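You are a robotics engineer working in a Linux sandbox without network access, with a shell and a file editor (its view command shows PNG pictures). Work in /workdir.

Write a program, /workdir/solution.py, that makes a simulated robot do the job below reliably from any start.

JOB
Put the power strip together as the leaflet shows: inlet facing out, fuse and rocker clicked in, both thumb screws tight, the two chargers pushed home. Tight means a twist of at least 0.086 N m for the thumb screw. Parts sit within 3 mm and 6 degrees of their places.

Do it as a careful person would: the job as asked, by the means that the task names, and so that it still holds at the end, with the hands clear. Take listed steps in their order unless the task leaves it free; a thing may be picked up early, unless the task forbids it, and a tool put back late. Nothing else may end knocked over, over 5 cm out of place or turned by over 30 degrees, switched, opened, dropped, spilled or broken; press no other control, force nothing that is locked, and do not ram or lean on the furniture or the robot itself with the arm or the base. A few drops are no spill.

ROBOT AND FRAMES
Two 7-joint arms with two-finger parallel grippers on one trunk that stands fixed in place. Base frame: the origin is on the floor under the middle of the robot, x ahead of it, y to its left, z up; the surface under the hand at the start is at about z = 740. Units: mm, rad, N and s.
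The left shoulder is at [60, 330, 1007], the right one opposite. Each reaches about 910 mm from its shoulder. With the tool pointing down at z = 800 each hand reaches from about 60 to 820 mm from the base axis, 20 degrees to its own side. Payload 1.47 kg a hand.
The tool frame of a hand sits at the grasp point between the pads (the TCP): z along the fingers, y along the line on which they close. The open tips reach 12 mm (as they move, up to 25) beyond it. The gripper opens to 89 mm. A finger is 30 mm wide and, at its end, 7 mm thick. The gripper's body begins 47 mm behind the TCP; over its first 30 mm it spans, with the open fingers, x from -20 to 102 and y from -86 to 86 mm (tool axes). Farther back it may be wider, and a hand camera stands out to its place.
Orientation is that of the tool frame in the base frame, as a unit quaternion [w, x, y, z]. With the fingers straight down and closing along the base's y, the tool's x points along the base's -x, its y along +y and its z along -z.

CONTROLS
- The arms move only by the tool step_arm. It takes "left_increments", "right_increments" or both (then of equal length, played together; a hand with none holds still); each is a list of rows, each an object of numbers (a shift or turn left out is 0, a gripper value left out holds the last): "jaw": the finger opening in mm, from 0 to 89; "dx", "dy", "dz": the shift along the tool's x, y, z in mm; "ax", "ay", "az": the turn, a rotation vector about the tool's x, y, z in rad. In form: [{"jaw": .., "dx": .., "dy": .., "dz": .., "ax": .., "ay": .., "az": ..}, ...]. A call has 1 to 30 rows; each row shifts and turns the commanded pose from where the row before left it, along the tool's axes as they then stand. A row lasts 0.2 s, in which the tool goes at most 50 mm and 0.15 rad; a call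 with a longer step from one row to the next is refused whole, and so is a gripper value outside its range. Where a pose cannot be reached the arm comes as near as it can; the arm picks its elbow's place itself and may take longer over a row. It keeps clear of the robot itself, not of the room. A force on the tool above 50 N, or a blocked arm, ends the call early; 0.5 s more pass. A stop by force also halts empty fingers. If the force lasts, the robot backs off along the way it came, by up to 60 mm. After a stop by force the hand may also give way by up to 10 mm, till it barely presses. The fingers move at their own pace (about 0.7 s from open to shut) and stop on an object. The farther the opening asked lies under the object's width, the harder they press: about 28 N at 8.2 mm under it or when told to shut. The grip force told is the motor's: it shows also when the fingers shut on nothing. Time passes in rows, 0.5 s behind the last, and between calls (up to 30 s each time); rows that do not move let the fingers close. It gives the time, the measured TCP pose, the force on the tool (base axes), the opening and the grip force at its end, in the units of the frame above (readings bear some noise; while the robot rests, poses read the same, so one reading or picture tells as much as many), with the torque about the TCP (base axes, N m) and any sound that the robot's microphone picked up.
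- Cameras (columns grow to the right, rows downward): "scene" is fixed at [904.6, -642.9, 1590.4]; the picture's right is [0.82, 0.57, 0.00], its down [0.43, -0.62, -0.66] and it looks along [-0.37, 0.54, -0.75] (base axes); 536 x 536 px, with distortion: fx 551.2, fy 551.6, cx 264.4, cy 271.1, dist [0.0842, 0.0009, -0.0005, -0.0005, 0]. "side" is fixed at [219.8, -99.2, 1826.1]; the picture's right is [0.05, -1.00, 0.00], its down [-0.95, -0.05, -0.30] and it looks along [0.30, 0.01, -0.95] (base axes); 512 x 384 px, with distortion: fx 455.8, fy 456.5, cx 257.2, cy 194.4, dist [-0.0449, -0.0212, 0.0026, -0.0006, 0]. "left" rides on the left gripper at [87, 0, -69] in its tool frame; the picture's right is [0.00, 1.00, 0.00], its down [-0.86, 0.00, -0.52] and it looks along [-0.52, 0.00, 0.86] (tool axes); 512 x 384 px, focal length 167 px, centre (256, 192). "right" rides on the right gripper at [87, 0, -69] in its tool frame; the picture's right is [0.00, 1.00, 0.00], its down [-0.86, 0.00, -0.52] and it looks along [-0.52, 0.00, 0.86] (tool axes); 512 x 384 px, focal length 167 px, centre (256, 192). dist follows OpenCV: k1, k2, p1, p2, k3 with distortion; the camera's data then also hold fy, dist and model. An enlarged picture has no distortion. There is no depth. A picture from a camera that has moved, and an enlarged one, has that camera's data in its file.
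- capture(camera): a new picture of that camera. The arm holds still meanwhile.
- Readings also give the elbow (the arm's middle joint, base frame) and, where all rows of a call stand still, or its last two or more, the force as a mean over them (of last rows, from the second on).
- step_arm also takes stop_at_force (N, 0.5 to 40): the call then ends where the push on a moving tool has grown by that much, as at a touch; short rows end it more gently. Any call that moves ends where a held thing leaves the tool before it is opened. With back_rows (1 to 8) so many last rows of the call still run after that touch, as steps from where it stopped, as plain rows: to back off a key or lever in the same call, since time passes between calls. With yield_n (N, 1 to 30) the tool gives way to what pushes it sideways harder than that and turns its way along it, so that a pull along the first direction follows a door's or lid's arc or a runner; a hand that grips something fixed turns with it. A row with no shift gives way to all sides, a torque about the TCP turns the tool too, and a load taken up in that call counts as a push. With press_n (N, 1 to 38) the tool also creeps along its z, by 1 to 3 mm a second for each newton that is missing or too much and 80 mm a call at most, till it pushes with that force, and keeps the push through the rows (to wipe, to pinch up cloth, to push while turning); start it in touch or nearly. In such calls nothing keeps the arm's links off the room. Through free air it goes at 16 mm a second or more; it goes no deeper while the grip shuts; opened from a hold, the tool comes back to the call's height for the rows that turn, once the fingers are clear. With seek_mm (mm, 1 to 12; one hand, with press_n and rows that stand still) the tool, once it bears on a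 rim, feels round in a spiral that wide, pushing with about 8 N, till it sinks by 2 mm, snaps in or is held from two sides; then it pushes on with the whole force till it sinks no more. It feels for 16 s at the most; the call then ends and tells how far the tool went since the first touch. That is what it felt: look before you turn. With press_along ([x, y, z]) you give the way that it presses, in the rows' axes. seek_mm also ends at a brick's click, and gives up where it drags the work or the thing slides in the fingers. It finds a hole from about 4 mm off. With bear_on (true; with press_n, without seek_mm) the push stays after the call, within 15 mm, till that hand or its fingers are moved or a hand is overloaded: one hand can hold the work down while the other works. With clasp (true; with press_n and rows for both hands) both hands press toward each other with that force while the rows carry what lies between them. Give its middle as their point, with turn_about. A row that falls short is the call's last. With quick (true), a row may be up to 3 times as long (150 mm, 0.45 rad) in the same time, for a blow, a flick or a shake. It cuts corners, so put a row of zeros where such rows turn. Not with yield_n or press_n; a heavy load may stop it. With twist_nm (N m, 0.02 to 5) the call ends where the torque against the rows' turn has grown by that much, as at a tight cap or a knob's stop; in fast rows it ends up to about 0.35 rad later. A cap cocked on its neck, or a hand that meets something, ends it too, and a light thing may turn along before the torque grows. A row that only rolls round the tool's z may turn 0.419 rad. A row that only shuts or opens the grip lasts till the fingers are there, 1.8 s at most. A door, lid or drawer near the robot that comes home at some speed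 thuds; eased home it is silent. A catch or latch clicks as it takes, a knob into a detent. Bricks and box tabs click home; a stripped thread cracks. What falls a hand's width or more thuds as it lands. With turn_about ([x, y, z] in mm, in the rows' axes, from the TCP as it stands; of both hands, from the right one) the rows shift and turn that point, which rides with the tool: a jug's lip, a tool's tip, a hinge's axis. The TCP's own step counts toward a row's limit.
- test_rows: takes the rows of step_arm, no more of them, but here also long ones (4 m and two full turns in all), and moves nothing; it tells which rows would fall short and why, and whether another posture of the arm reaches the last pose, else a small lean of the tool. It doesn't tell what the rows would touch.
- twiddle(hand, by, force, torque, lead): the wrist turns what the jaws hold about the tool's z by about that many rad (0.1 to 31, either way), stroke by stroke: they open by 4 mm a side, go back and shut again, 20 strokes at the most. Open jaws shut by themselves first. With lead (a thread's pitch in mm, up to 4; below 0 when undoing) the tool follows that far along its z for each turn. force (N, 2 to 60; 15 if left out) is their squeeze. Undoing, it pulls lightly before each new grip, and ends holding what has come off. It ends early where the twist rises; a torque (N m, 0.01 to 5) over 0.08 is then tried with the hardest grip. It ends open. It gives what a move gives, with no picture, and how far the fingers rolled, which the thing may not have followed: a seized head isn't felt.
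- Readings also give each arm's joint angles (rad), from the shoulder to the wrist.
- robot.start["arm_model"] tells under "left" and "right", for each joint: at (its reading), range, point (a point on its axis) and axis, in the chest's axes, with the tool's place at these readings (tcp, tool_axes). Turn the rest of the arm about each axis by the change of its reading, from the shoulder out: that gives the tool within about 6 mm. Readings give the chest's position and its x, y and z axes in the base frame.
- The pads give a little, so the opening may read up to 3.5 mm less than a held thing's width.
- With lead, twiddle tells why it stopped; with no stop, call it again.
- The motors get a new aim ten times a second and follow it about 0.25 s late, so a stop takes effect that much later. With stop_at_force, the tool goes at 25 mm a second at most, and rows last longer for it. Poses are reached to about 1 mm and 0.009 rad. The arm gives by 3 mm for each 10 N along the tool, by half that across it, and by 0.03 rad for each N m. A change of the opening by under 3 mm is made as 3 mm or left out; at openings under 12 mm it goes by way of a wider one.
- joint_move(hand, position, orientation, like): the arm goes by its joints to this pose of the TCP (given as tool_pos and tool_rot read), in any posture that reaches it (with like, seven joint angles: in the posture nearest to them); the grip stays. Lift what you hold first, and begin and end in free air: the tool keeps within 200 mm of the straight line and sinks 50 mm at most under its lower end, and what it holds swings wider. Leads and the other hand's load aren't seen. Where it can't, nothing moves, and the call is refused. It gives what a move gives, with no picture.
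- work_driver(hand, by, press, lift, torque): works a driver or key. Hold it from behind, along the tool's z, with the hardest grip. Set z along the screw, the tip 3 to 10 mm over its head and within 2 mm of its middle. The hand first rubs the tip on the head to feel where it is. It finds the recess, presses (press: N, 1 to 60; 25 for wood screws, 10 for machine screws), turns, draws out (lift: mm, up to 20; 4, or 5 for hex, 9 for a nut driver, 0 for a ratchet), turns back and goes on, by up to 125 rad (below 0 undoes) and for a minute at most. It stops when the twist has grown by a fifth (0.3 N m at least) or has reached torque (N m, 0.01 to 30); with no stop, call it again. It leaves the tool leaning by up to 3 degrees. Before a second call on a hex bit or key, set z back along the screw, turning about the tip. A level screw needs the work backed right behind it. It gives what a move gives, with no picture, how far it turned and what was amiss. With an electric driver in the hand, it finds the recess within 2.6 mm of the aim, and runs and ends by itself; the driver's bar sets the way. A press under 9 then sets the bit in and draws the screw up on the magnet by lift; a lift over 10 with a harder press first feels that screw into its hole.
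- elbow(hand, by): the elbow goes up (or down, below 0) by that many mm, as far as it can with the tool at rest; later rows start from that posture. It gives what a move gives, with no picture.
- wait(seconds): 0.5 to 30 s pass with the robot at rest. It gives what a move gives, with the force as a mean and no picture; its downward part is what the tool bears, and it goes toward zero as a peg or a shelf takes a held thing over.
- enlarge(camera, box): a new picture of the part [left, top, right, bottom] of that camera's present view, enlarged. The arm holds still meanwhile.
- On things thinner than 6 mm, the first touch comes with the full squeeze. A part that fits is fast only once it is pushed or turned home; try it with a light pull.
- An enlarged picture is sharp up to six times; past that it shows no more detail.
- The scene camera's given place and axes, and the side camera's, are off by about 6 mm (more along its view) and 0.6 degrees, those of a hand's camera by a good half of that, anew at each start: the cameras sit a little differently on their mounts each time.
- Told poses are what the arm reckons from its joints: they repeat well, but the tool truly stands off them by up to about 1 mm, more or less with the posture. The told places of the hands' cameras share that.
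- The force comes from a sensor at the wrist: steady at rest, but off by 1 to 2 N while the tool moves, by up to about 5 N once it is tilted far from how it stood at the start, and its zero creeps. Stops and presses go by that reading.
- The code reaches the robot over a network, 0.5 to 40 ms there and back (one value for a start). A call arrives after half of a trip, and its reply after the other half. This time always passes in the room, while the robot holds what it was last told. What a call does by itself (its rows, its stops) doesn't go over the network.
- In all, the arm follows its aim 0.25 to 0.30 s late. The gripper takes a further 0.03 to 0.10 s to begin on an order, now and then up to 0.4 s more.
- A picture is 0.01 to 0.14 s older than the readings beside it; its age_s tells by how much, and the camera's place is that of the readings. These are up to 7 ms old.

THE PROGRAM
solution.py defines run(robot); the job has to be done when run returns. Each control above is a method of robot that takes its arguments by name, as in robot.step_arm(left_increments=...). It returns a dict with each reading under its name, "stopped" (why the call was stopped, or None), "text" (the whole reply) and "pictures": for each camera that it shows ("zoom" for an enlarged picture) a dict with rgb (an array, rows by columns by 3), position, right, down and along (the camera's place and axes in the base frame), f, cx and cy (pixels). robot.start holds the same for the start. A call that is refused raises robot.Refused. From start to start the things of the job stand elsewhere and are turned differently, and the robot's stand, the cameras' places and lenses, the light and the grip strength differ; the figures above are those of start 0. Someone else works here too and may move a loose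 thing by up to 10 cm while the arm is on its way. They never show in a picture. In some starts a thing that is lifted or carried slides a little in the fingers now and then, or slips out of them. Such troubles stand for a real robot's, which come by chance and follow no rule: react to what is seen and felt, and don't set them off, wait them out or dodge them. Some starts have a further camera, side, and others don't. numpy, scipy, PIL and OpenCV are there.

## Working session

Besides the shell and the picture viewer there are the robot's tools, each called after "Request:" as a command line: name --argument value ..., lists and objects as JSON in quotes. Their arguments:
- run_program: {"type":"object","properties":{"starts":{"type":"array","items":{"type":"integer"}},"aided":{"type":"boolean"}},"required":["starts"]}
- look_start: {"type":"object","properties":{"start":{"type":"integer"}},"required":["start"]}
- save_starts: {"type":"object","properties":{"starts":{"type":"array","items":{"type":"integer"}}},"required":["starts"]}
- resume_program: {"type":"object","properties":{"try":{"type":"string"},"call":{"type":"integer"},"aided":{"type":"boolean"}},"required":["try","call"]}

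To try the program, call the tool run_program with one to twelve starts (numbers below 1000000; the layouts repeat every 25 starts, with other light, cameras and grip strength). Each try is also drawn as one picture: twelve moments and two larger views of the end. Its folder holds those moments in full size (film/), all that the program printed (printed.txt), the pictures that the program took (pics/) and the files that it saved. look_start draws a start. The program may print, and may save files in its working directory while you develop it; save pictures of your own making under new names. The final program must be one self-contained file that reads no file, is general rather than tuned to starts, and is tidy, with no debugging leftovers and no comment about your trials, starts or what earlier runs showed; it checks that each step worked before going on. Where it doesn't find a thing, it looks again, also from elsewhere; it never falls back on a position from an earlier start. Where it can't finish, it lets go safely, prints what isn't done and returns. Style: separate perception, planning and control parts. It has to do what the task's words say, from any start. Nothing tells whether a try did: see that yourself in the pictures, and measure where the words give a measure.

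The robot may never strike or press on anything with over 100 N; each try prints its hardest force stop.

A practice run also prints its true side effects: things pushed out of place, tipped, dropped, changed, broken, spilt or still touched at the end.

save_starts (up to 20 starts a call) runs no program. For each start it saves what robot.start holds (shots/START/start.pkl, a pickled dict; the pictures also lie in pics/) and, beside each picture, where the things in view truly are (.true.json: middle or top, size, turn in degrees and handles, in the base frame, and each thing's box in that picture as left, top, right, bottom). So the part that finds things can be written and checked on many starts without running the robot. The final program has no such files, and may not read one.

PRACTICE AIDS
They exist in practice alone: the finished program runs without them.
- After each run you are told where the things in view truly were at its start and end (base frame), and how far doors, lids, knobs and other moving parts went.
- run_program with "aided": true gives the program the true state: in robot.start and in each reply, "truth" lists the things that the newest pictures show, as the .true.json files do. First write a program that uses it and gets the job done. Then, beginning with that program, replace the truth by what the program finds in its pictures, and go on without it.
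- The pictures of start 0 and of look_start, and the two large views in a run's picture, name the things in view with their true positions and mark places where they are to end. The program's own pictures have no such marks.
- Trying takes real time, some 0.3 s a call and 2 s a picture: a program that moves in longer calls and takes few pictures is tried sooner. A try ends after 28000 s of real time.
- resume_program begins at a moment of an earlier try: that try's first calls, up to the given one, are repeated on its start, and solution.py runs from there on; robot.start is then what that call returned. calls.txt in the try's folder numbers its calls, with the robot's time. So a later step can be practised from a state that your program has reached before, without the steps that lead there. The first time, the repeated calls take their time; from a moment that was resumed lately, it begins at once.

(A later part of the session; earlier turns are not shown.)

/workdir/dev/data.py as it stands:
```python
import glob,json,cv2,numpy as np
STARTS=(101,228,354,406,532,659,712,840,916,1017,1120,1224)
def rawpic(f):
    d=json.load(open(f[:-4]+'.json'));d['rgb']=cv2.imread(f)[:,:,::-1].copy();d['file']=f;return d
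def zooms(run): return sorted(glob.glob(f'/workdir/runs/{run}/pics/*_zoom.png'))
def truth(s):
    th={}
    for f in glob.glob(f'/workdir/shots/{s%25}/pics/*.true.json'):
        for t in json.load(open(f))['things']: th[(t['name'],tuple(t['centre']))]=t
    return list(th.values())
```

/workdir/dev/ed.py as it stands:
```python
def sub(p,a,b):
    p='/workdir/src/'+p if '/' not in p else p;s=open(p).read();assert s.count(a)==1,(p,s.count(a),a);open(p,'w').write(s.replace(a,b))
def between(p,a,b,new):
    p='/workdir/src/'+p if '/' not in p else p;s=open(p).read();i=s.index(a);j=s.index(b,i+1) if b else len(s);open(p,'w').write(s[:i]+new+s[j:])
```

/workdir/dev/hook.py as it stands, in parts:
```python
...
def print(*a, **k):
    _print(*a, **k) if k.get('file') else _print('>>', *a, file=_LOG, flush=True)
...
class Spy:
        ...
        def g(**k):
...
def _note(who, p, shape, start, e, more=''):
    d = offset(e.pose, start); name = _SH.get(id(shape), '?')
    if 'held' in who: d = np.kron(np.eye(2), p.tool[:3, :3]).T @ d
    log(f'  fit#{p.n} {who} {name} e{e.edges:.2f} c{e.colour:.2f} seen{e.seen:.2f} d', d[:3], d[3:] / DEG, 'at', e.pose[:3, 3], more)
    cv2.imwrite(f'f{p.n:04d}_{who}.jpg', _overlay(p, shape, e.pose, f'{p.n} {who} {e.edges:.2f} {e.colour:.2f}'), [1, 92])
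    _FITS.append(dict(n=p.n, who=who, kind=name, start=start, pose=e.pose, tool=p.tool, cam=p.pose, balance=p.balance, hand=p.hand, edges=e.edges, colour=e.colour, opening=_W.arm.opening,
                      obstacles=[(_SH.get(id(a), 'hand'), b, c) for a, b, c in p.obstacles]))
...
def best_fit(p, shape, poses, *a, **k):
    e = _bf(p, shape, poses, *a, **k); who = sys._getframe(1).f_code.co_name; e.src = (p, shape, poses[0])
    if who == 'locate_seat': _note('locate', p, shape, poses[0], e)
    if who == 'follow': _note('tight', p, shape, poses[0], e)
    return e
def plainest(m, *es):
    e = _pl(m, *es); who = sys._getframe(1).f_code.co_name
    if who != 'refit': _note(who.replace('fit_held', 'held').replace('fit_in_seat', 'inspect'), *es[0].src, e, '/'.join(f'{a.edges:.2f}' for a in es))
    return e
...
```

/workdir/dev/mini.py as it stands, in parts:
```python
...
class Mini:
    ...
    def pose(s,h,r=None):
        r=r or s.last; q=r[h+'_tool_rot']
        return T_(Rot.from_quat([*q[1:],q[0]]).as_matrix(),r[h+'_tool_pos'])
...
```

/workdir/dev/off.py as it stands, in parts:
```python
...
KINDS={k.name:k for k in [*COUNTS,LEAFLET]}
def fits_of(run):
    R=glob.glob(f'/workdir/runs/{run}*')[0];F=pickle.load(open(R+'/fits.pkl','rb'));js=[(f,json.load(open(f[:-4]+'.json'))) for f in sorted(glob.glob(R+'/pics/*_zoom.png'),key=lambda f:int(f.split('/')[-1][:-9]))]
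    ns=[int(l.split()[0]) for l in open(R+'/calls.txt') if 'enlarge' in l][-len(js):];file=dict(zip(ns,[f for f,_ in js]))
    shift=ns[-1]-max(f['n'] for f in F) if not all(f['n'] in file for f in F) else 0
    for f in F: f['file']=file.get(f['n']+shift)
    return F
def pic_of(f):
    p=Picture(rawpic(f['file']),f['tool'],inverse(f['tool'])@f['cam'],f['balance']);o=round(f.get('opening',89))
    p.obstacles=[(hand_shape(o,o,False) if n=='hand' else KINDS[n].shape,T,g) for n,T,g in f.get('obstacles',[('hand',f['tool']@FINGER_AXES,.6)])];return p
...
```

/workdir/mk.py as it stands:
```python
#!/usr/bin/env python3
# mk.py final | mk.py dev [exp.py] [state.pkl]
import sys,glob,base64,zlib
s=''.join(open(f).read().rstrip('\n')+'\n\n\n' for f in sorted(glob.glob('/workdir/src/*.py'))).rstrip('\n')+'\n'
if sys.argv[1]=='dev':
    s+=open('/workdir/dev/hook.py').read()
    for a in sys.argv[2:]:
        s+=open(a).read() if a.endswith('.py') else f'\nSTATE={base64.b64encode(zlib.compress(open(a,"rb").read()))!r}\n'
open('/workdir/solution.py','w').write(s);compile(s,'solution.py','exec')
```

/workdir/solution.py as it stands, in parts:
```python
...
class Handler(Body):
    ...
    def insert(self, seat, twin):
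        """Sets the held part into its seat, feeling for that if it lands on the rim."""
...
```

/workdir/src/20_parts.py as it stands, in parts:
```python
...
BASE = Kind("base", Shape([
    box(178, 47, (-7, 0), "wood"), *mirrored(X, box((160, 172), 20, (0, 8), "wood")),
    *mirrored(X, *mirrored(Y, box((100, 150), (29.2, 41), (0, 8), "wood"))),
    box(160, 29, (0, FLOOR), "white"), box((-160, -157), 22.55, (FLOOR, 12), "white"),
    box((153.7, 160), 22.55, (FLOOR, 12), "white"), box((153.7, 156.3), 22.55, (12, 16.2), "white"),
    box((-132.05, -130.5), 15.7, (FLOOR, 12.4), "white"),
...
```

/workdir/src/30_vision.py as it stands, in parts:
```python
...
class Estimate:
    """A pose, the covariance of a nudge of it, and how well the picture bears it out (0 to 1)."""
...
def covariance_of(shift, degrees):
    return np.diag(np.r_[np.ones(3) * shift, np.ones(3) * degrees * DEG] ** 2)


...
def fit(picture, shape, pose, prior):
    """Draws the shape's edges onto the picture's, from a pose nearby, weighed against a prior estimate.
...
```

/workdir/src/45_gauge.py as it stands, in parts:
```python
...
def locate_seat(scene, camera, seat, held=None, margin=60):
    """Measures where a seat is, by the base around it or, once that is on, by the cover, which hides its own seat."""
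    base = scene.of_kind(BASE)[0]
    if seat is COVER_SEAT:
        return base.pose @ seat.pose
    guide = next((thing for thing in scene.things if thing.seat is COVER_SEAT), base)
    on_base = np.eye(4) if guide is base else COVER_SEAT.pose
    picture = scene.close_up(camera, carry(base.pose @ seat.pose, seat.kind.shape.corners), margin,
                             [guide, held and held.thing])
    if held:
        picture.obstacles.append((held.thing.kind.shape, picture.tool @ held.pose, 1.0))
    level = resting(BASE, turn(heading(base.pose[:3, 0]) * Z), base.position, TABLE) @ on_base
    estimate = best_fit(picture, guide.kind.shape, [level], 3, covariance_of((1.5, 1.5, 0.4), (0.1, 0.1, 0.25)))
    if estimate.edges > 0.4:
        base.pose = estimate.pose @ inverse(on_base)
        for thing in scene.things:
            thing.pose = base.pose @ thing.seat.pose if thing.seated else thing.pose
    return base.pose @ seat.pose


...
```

View /workdir/v/a.png

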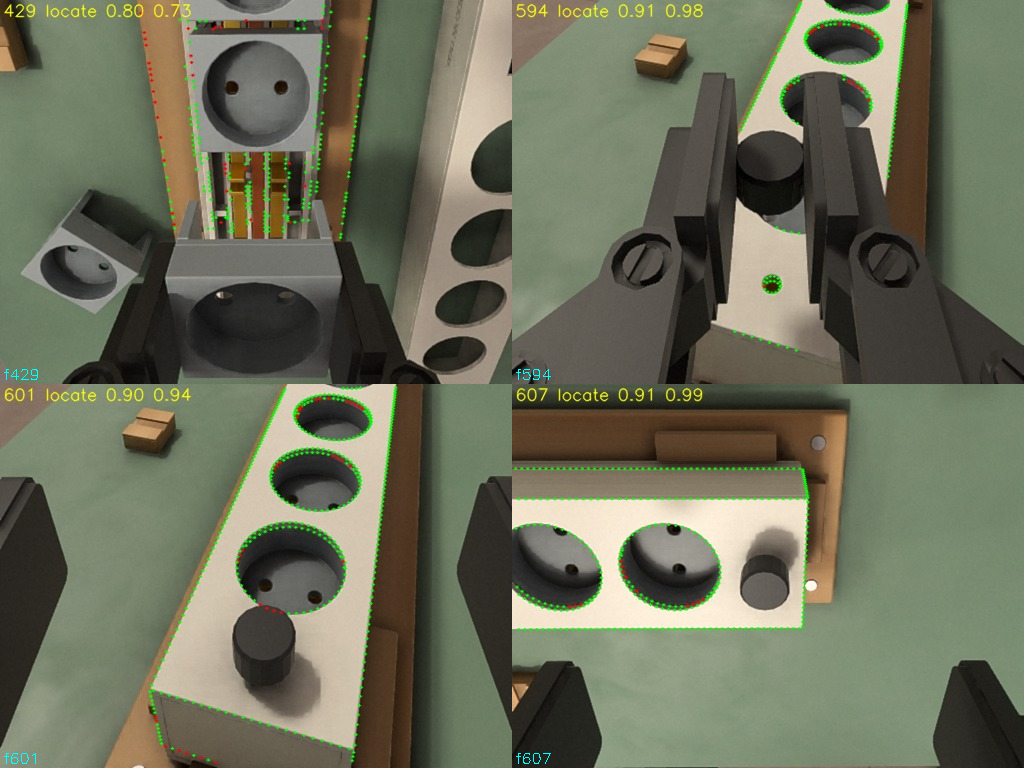

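```bash
cd /workdir && grep -A12 "#451 " runs/029_start1512/log.txt | cut -c1-150; cat > /tmp/s.py <<'E'
exec(open('/workdir/dev/off.py').read())
import collections
R=collections.defaultdict(list);cov=covariance_of((1.5, 1.5, 0.4), (0.1, 0.1, 0.25))
for run in sorted(glob.glob('runs/02[59]_*')):
    F=[f for f in fits_of(run[5:]) if f['who']=='locate']
    for f in F:
        if f['kind']!='base' or not any(n=='socket cup' for n,_,_ in f['obstacles']): continue
        same=[g['pose'][:2,3] for g in F if g['hand']==f['hand'] and g['kind']=='base'];med=np.median(same,0)
        p=pic_of(f);st=f['start'].copy();st[1,3]=med[1]+np.clip(st[1,3]-med[1],-1,1)
        a=best_fit(p,BASE.shape,[st],3,cov);b=best_fit(p,BASE.shape,[st],1,cov);c=fit(p,BASE.shape,st,Estimate(st,cov))
        for k,e in dict(wide=a,near=b,plain=c,p3=plainest(.03,b,a),p6=plainest(.06,b,a),c3=plainest(.03,c,a),c6=plainest(.06,c,a),cb=plainest(.03,c,b,a)).items(): R[k].append(e.pose[:2,3]-med)
for k in R: a=np.abs(R[k]);print(k,len(a),np.percentile(a[:,0],(50,95,100)),np.percentile(a[:,1],(50,90,95,99,100)))
E
OMP_NUM_THREADS=1 timeout 570 python3 /tmp/s.py
```

```text
  #451 t538.1 step r n30 j {'stop_at_force': 3.5} [ 635.6 -247.5  795.9] F [-0.3  0.   1.4] w 44.0 28.1 
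  #452 t539.3 step r n8 j {'stop_at_force': 3.5} [ 635.5 -247.5  796. ] F [-0.4 -0.1  0.6] w 44.0 27.7  stopped in row 3 (right hand): force
  high 5.75
  #453 t548.6 step r n2 j {'press_n': 8, 'seek_mm': 3, 'press_along': [0.0, 0.0, 1.0]} [ 634.2 -242.7  789. ] F [-0.1 -0.1  0.2] w 44.0 27.6  the righ
  high -1.25
  #454 t549.8 step r n2 j49.0  [ 634.2 -242.6  789. ] F [-0.1  0.   0.2] w 49.1 0.1 
  #455 t551.5 step r n6 j  [ 634.  -243.1  837.8] F [-0.1 -0.1  0.2] w 49.1 0.1 
  #456 t553.1 step r n3 j89.0  [ 633.8 -243.1  837.6] F [ 0.  -0.2  0.1] w 88.8 0.0 
  TRUE copper earth bar [ 634. -218.  762.   90.    0.]
  TRUE brass contact rail [ 625. -218.  763.  -90.    0.]
  TRUE brass contact rail [ 644. -218.  763.  -90.    0.]
  TRUE mains inlet [635. -35. 765. -90.   0.]
  TRUE switch block [ 635. -103.  772.   90.    0.]
wide 275 [0.27 0.89 3.22] [0.21 1.8  2.57 3.2  3.38]
near 275 [0.26 0.9  1.32] [0.19 0.81 1.21 2.19 3.52]
plain 275 [0.26 0.89 2.31] [0.19 0.73 0.92 1.45 1.62]
p3 275 [0.27 0.9  1.32] [0.19 0.83 1.44 2.77 3.52]
p6 275 [0.27 0.9  1.32] [0.19 0.82 1.34 2.48 3.52]
c3 275 [0.26 0.9  2.31] [0.19 0.76 0.97 1.54 3.16]
c6 275 [0.26 0.89 2.31] [0.19 0.75 0.93 1.5  2.72]
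cb 275 [0.26 0.89 2.31] [0.19 0.75 0.93 1.5  2.72]
```

```bash
cd /workdir && cat > /tmp/s.py <<'E'
exec(open('/workdir/dev/off.py').read())
import collections
R=collections.defaultdict(list);cov=covariance_of((1.5, 1.5, 0.4), (0.1, 0.1, 0.25));rng=np.random.default_rng(0)
for run in sorted(glob.glob(f'runs/{sys.argv[1]}_*')):
    F=[f for f in fits_of(run[5:]) if f['who']=='locate']
    for f in F:
        grp=f['kind']+('+cup' if f['kind']=='base' and any(n=='socket cup' for n,_,_ in f['obstacles']) else '')
        same=[g['pose'][:2,3] for g in F if g['hand']==f['hand'] and g['kind']==f['kind']];ref=np.median(same,0) if 'cup' in grp else f['pose'][:2,3]
        p=pic_of(f);st=f['start'].copy();st[:2,3]=ref+rng.uniform(-2.2,2.2,2);sh=KINDS[f['kind']].shape
        a=best_fit(p,sh,[st],3,cov);c=fit(p,sh,st,Estimate(st,cov))
        x=best_fit(p,sh,[st],3,cov,(st[:3,1],0*X))
        for k,e in dict(wide=a,c3=plainest(.03,c,a),x2=plainest(.02,x,a),x4=plainest(.04,x,a)).items(): R[grp,k].append(e.pose[:2,3]-ref)
for k in R: a=np.abs(R[k]);print(k,len(a),np.percentile(a[:,0],(50,95,100)),np.percentile(a[:,1],(50,90,95,99,100)))
E
export OMP_NUM_THREADS=1; (timeout 570 python3 /tmp/s.py 025 > /tmp/o1 &); timeout 570 python3 /tmp/s.py 029; sleep 20; cat /tmp/o1
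```

```text
('base', 'wide') 308 [0.   0.01 0.16] [0.   0.03 0.05 0.32 2.31]
('base', 'c3') 308 [0.   0.03 0.09] [0.   0.05 0.06 0.32 2.31]
('base', 'x2') 308 [0.   0.01 0.04] [0.01 0.05 0.07 0.15 2.31]
('base', 'x4') 308 [0.   0.01 0.05] [0.01 0.05 0.08 0.23 2.31]
('base+cup', 'wide') 143 [0.26 1.1  2.77] [0.25 2.1  2.81 3.29 3.43]
('base+cup', 'c3') 143 [0.25 1.1  2.7 ] [0.23 1.05 1.92 2.96 3.29]
('base+cup', 'x2') 143 [0.25 1.1  3.59] [0.23 1.25 1.93 3.06 3.13]
('base+cup', 'x4') 143 [0.25 1.1  3.59] [0.22 1.14 1.88 2.98 3.13]
('cover', 'wide') 254 [0.   0.02 1.44] [0.   0.02 0.04 1.07 3.74]
('cover', 'c3') 254 [0.01 0.09 1.44] [0.01 0.08 0.15 1.12 3.73]
('cover', 'x2') 254 [0.   0.04 1.44] [0.01 0.06 0.16 1.08 3.73]
('cover', 'x4') 254 [0.   0.04 1.44] [0.01 0.07 0.16 1.08 3.73]
('base', 'wide') 223 [0.   0.01 0.13] [0.   0.03 0.04 0.09 0.43]
('base', 'c3') 223 [0.01 0.03 0.15] [0.01 0.05 0.09 0.26 0.49]
('base', 'x2') 223 [0.   0.02 0.09] [0.01 0.05 0.09 0.22 0.46]
('base', 'x4') 223 [0.   0.02 0.09] [0.01 0.05 0.09 0.26 0.63]
('base+cup', 'wide') 132 [0.27 0.81 0.94] [0.25 2.41 2.86 3.69 4.04]
('base+cup', 'c3') 132 [0.26 0.75 0.98] [0.26 0.85 1.   2.69 3.21]
('base+cup', 'x2') 132 [0.27 0.81 0.97] [0.22 0.86 1.79 2.69 3.21]
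('base+cup', 'x4') 132 [0.27 0.8  0.97] [0.22 0.86 1.79 2.69 3.21]
('cover', 'wide') 251 [0.   0.02 1.77] [0.   0.02 0.05 1.25 2.66]
('cover', 'c3') 251 [0.01 0.1  1.47] [0.01 0.05 0.09 1.11 1.52]
('cover', 'x2') 251 [0.   0.04 1.77] [0.01 0.05 0.11 1.09 1.51]
('cover', 'x4') 251 [0.   0.04 1.77] [0.01 0.05 0.09 1.09 1.51]
```

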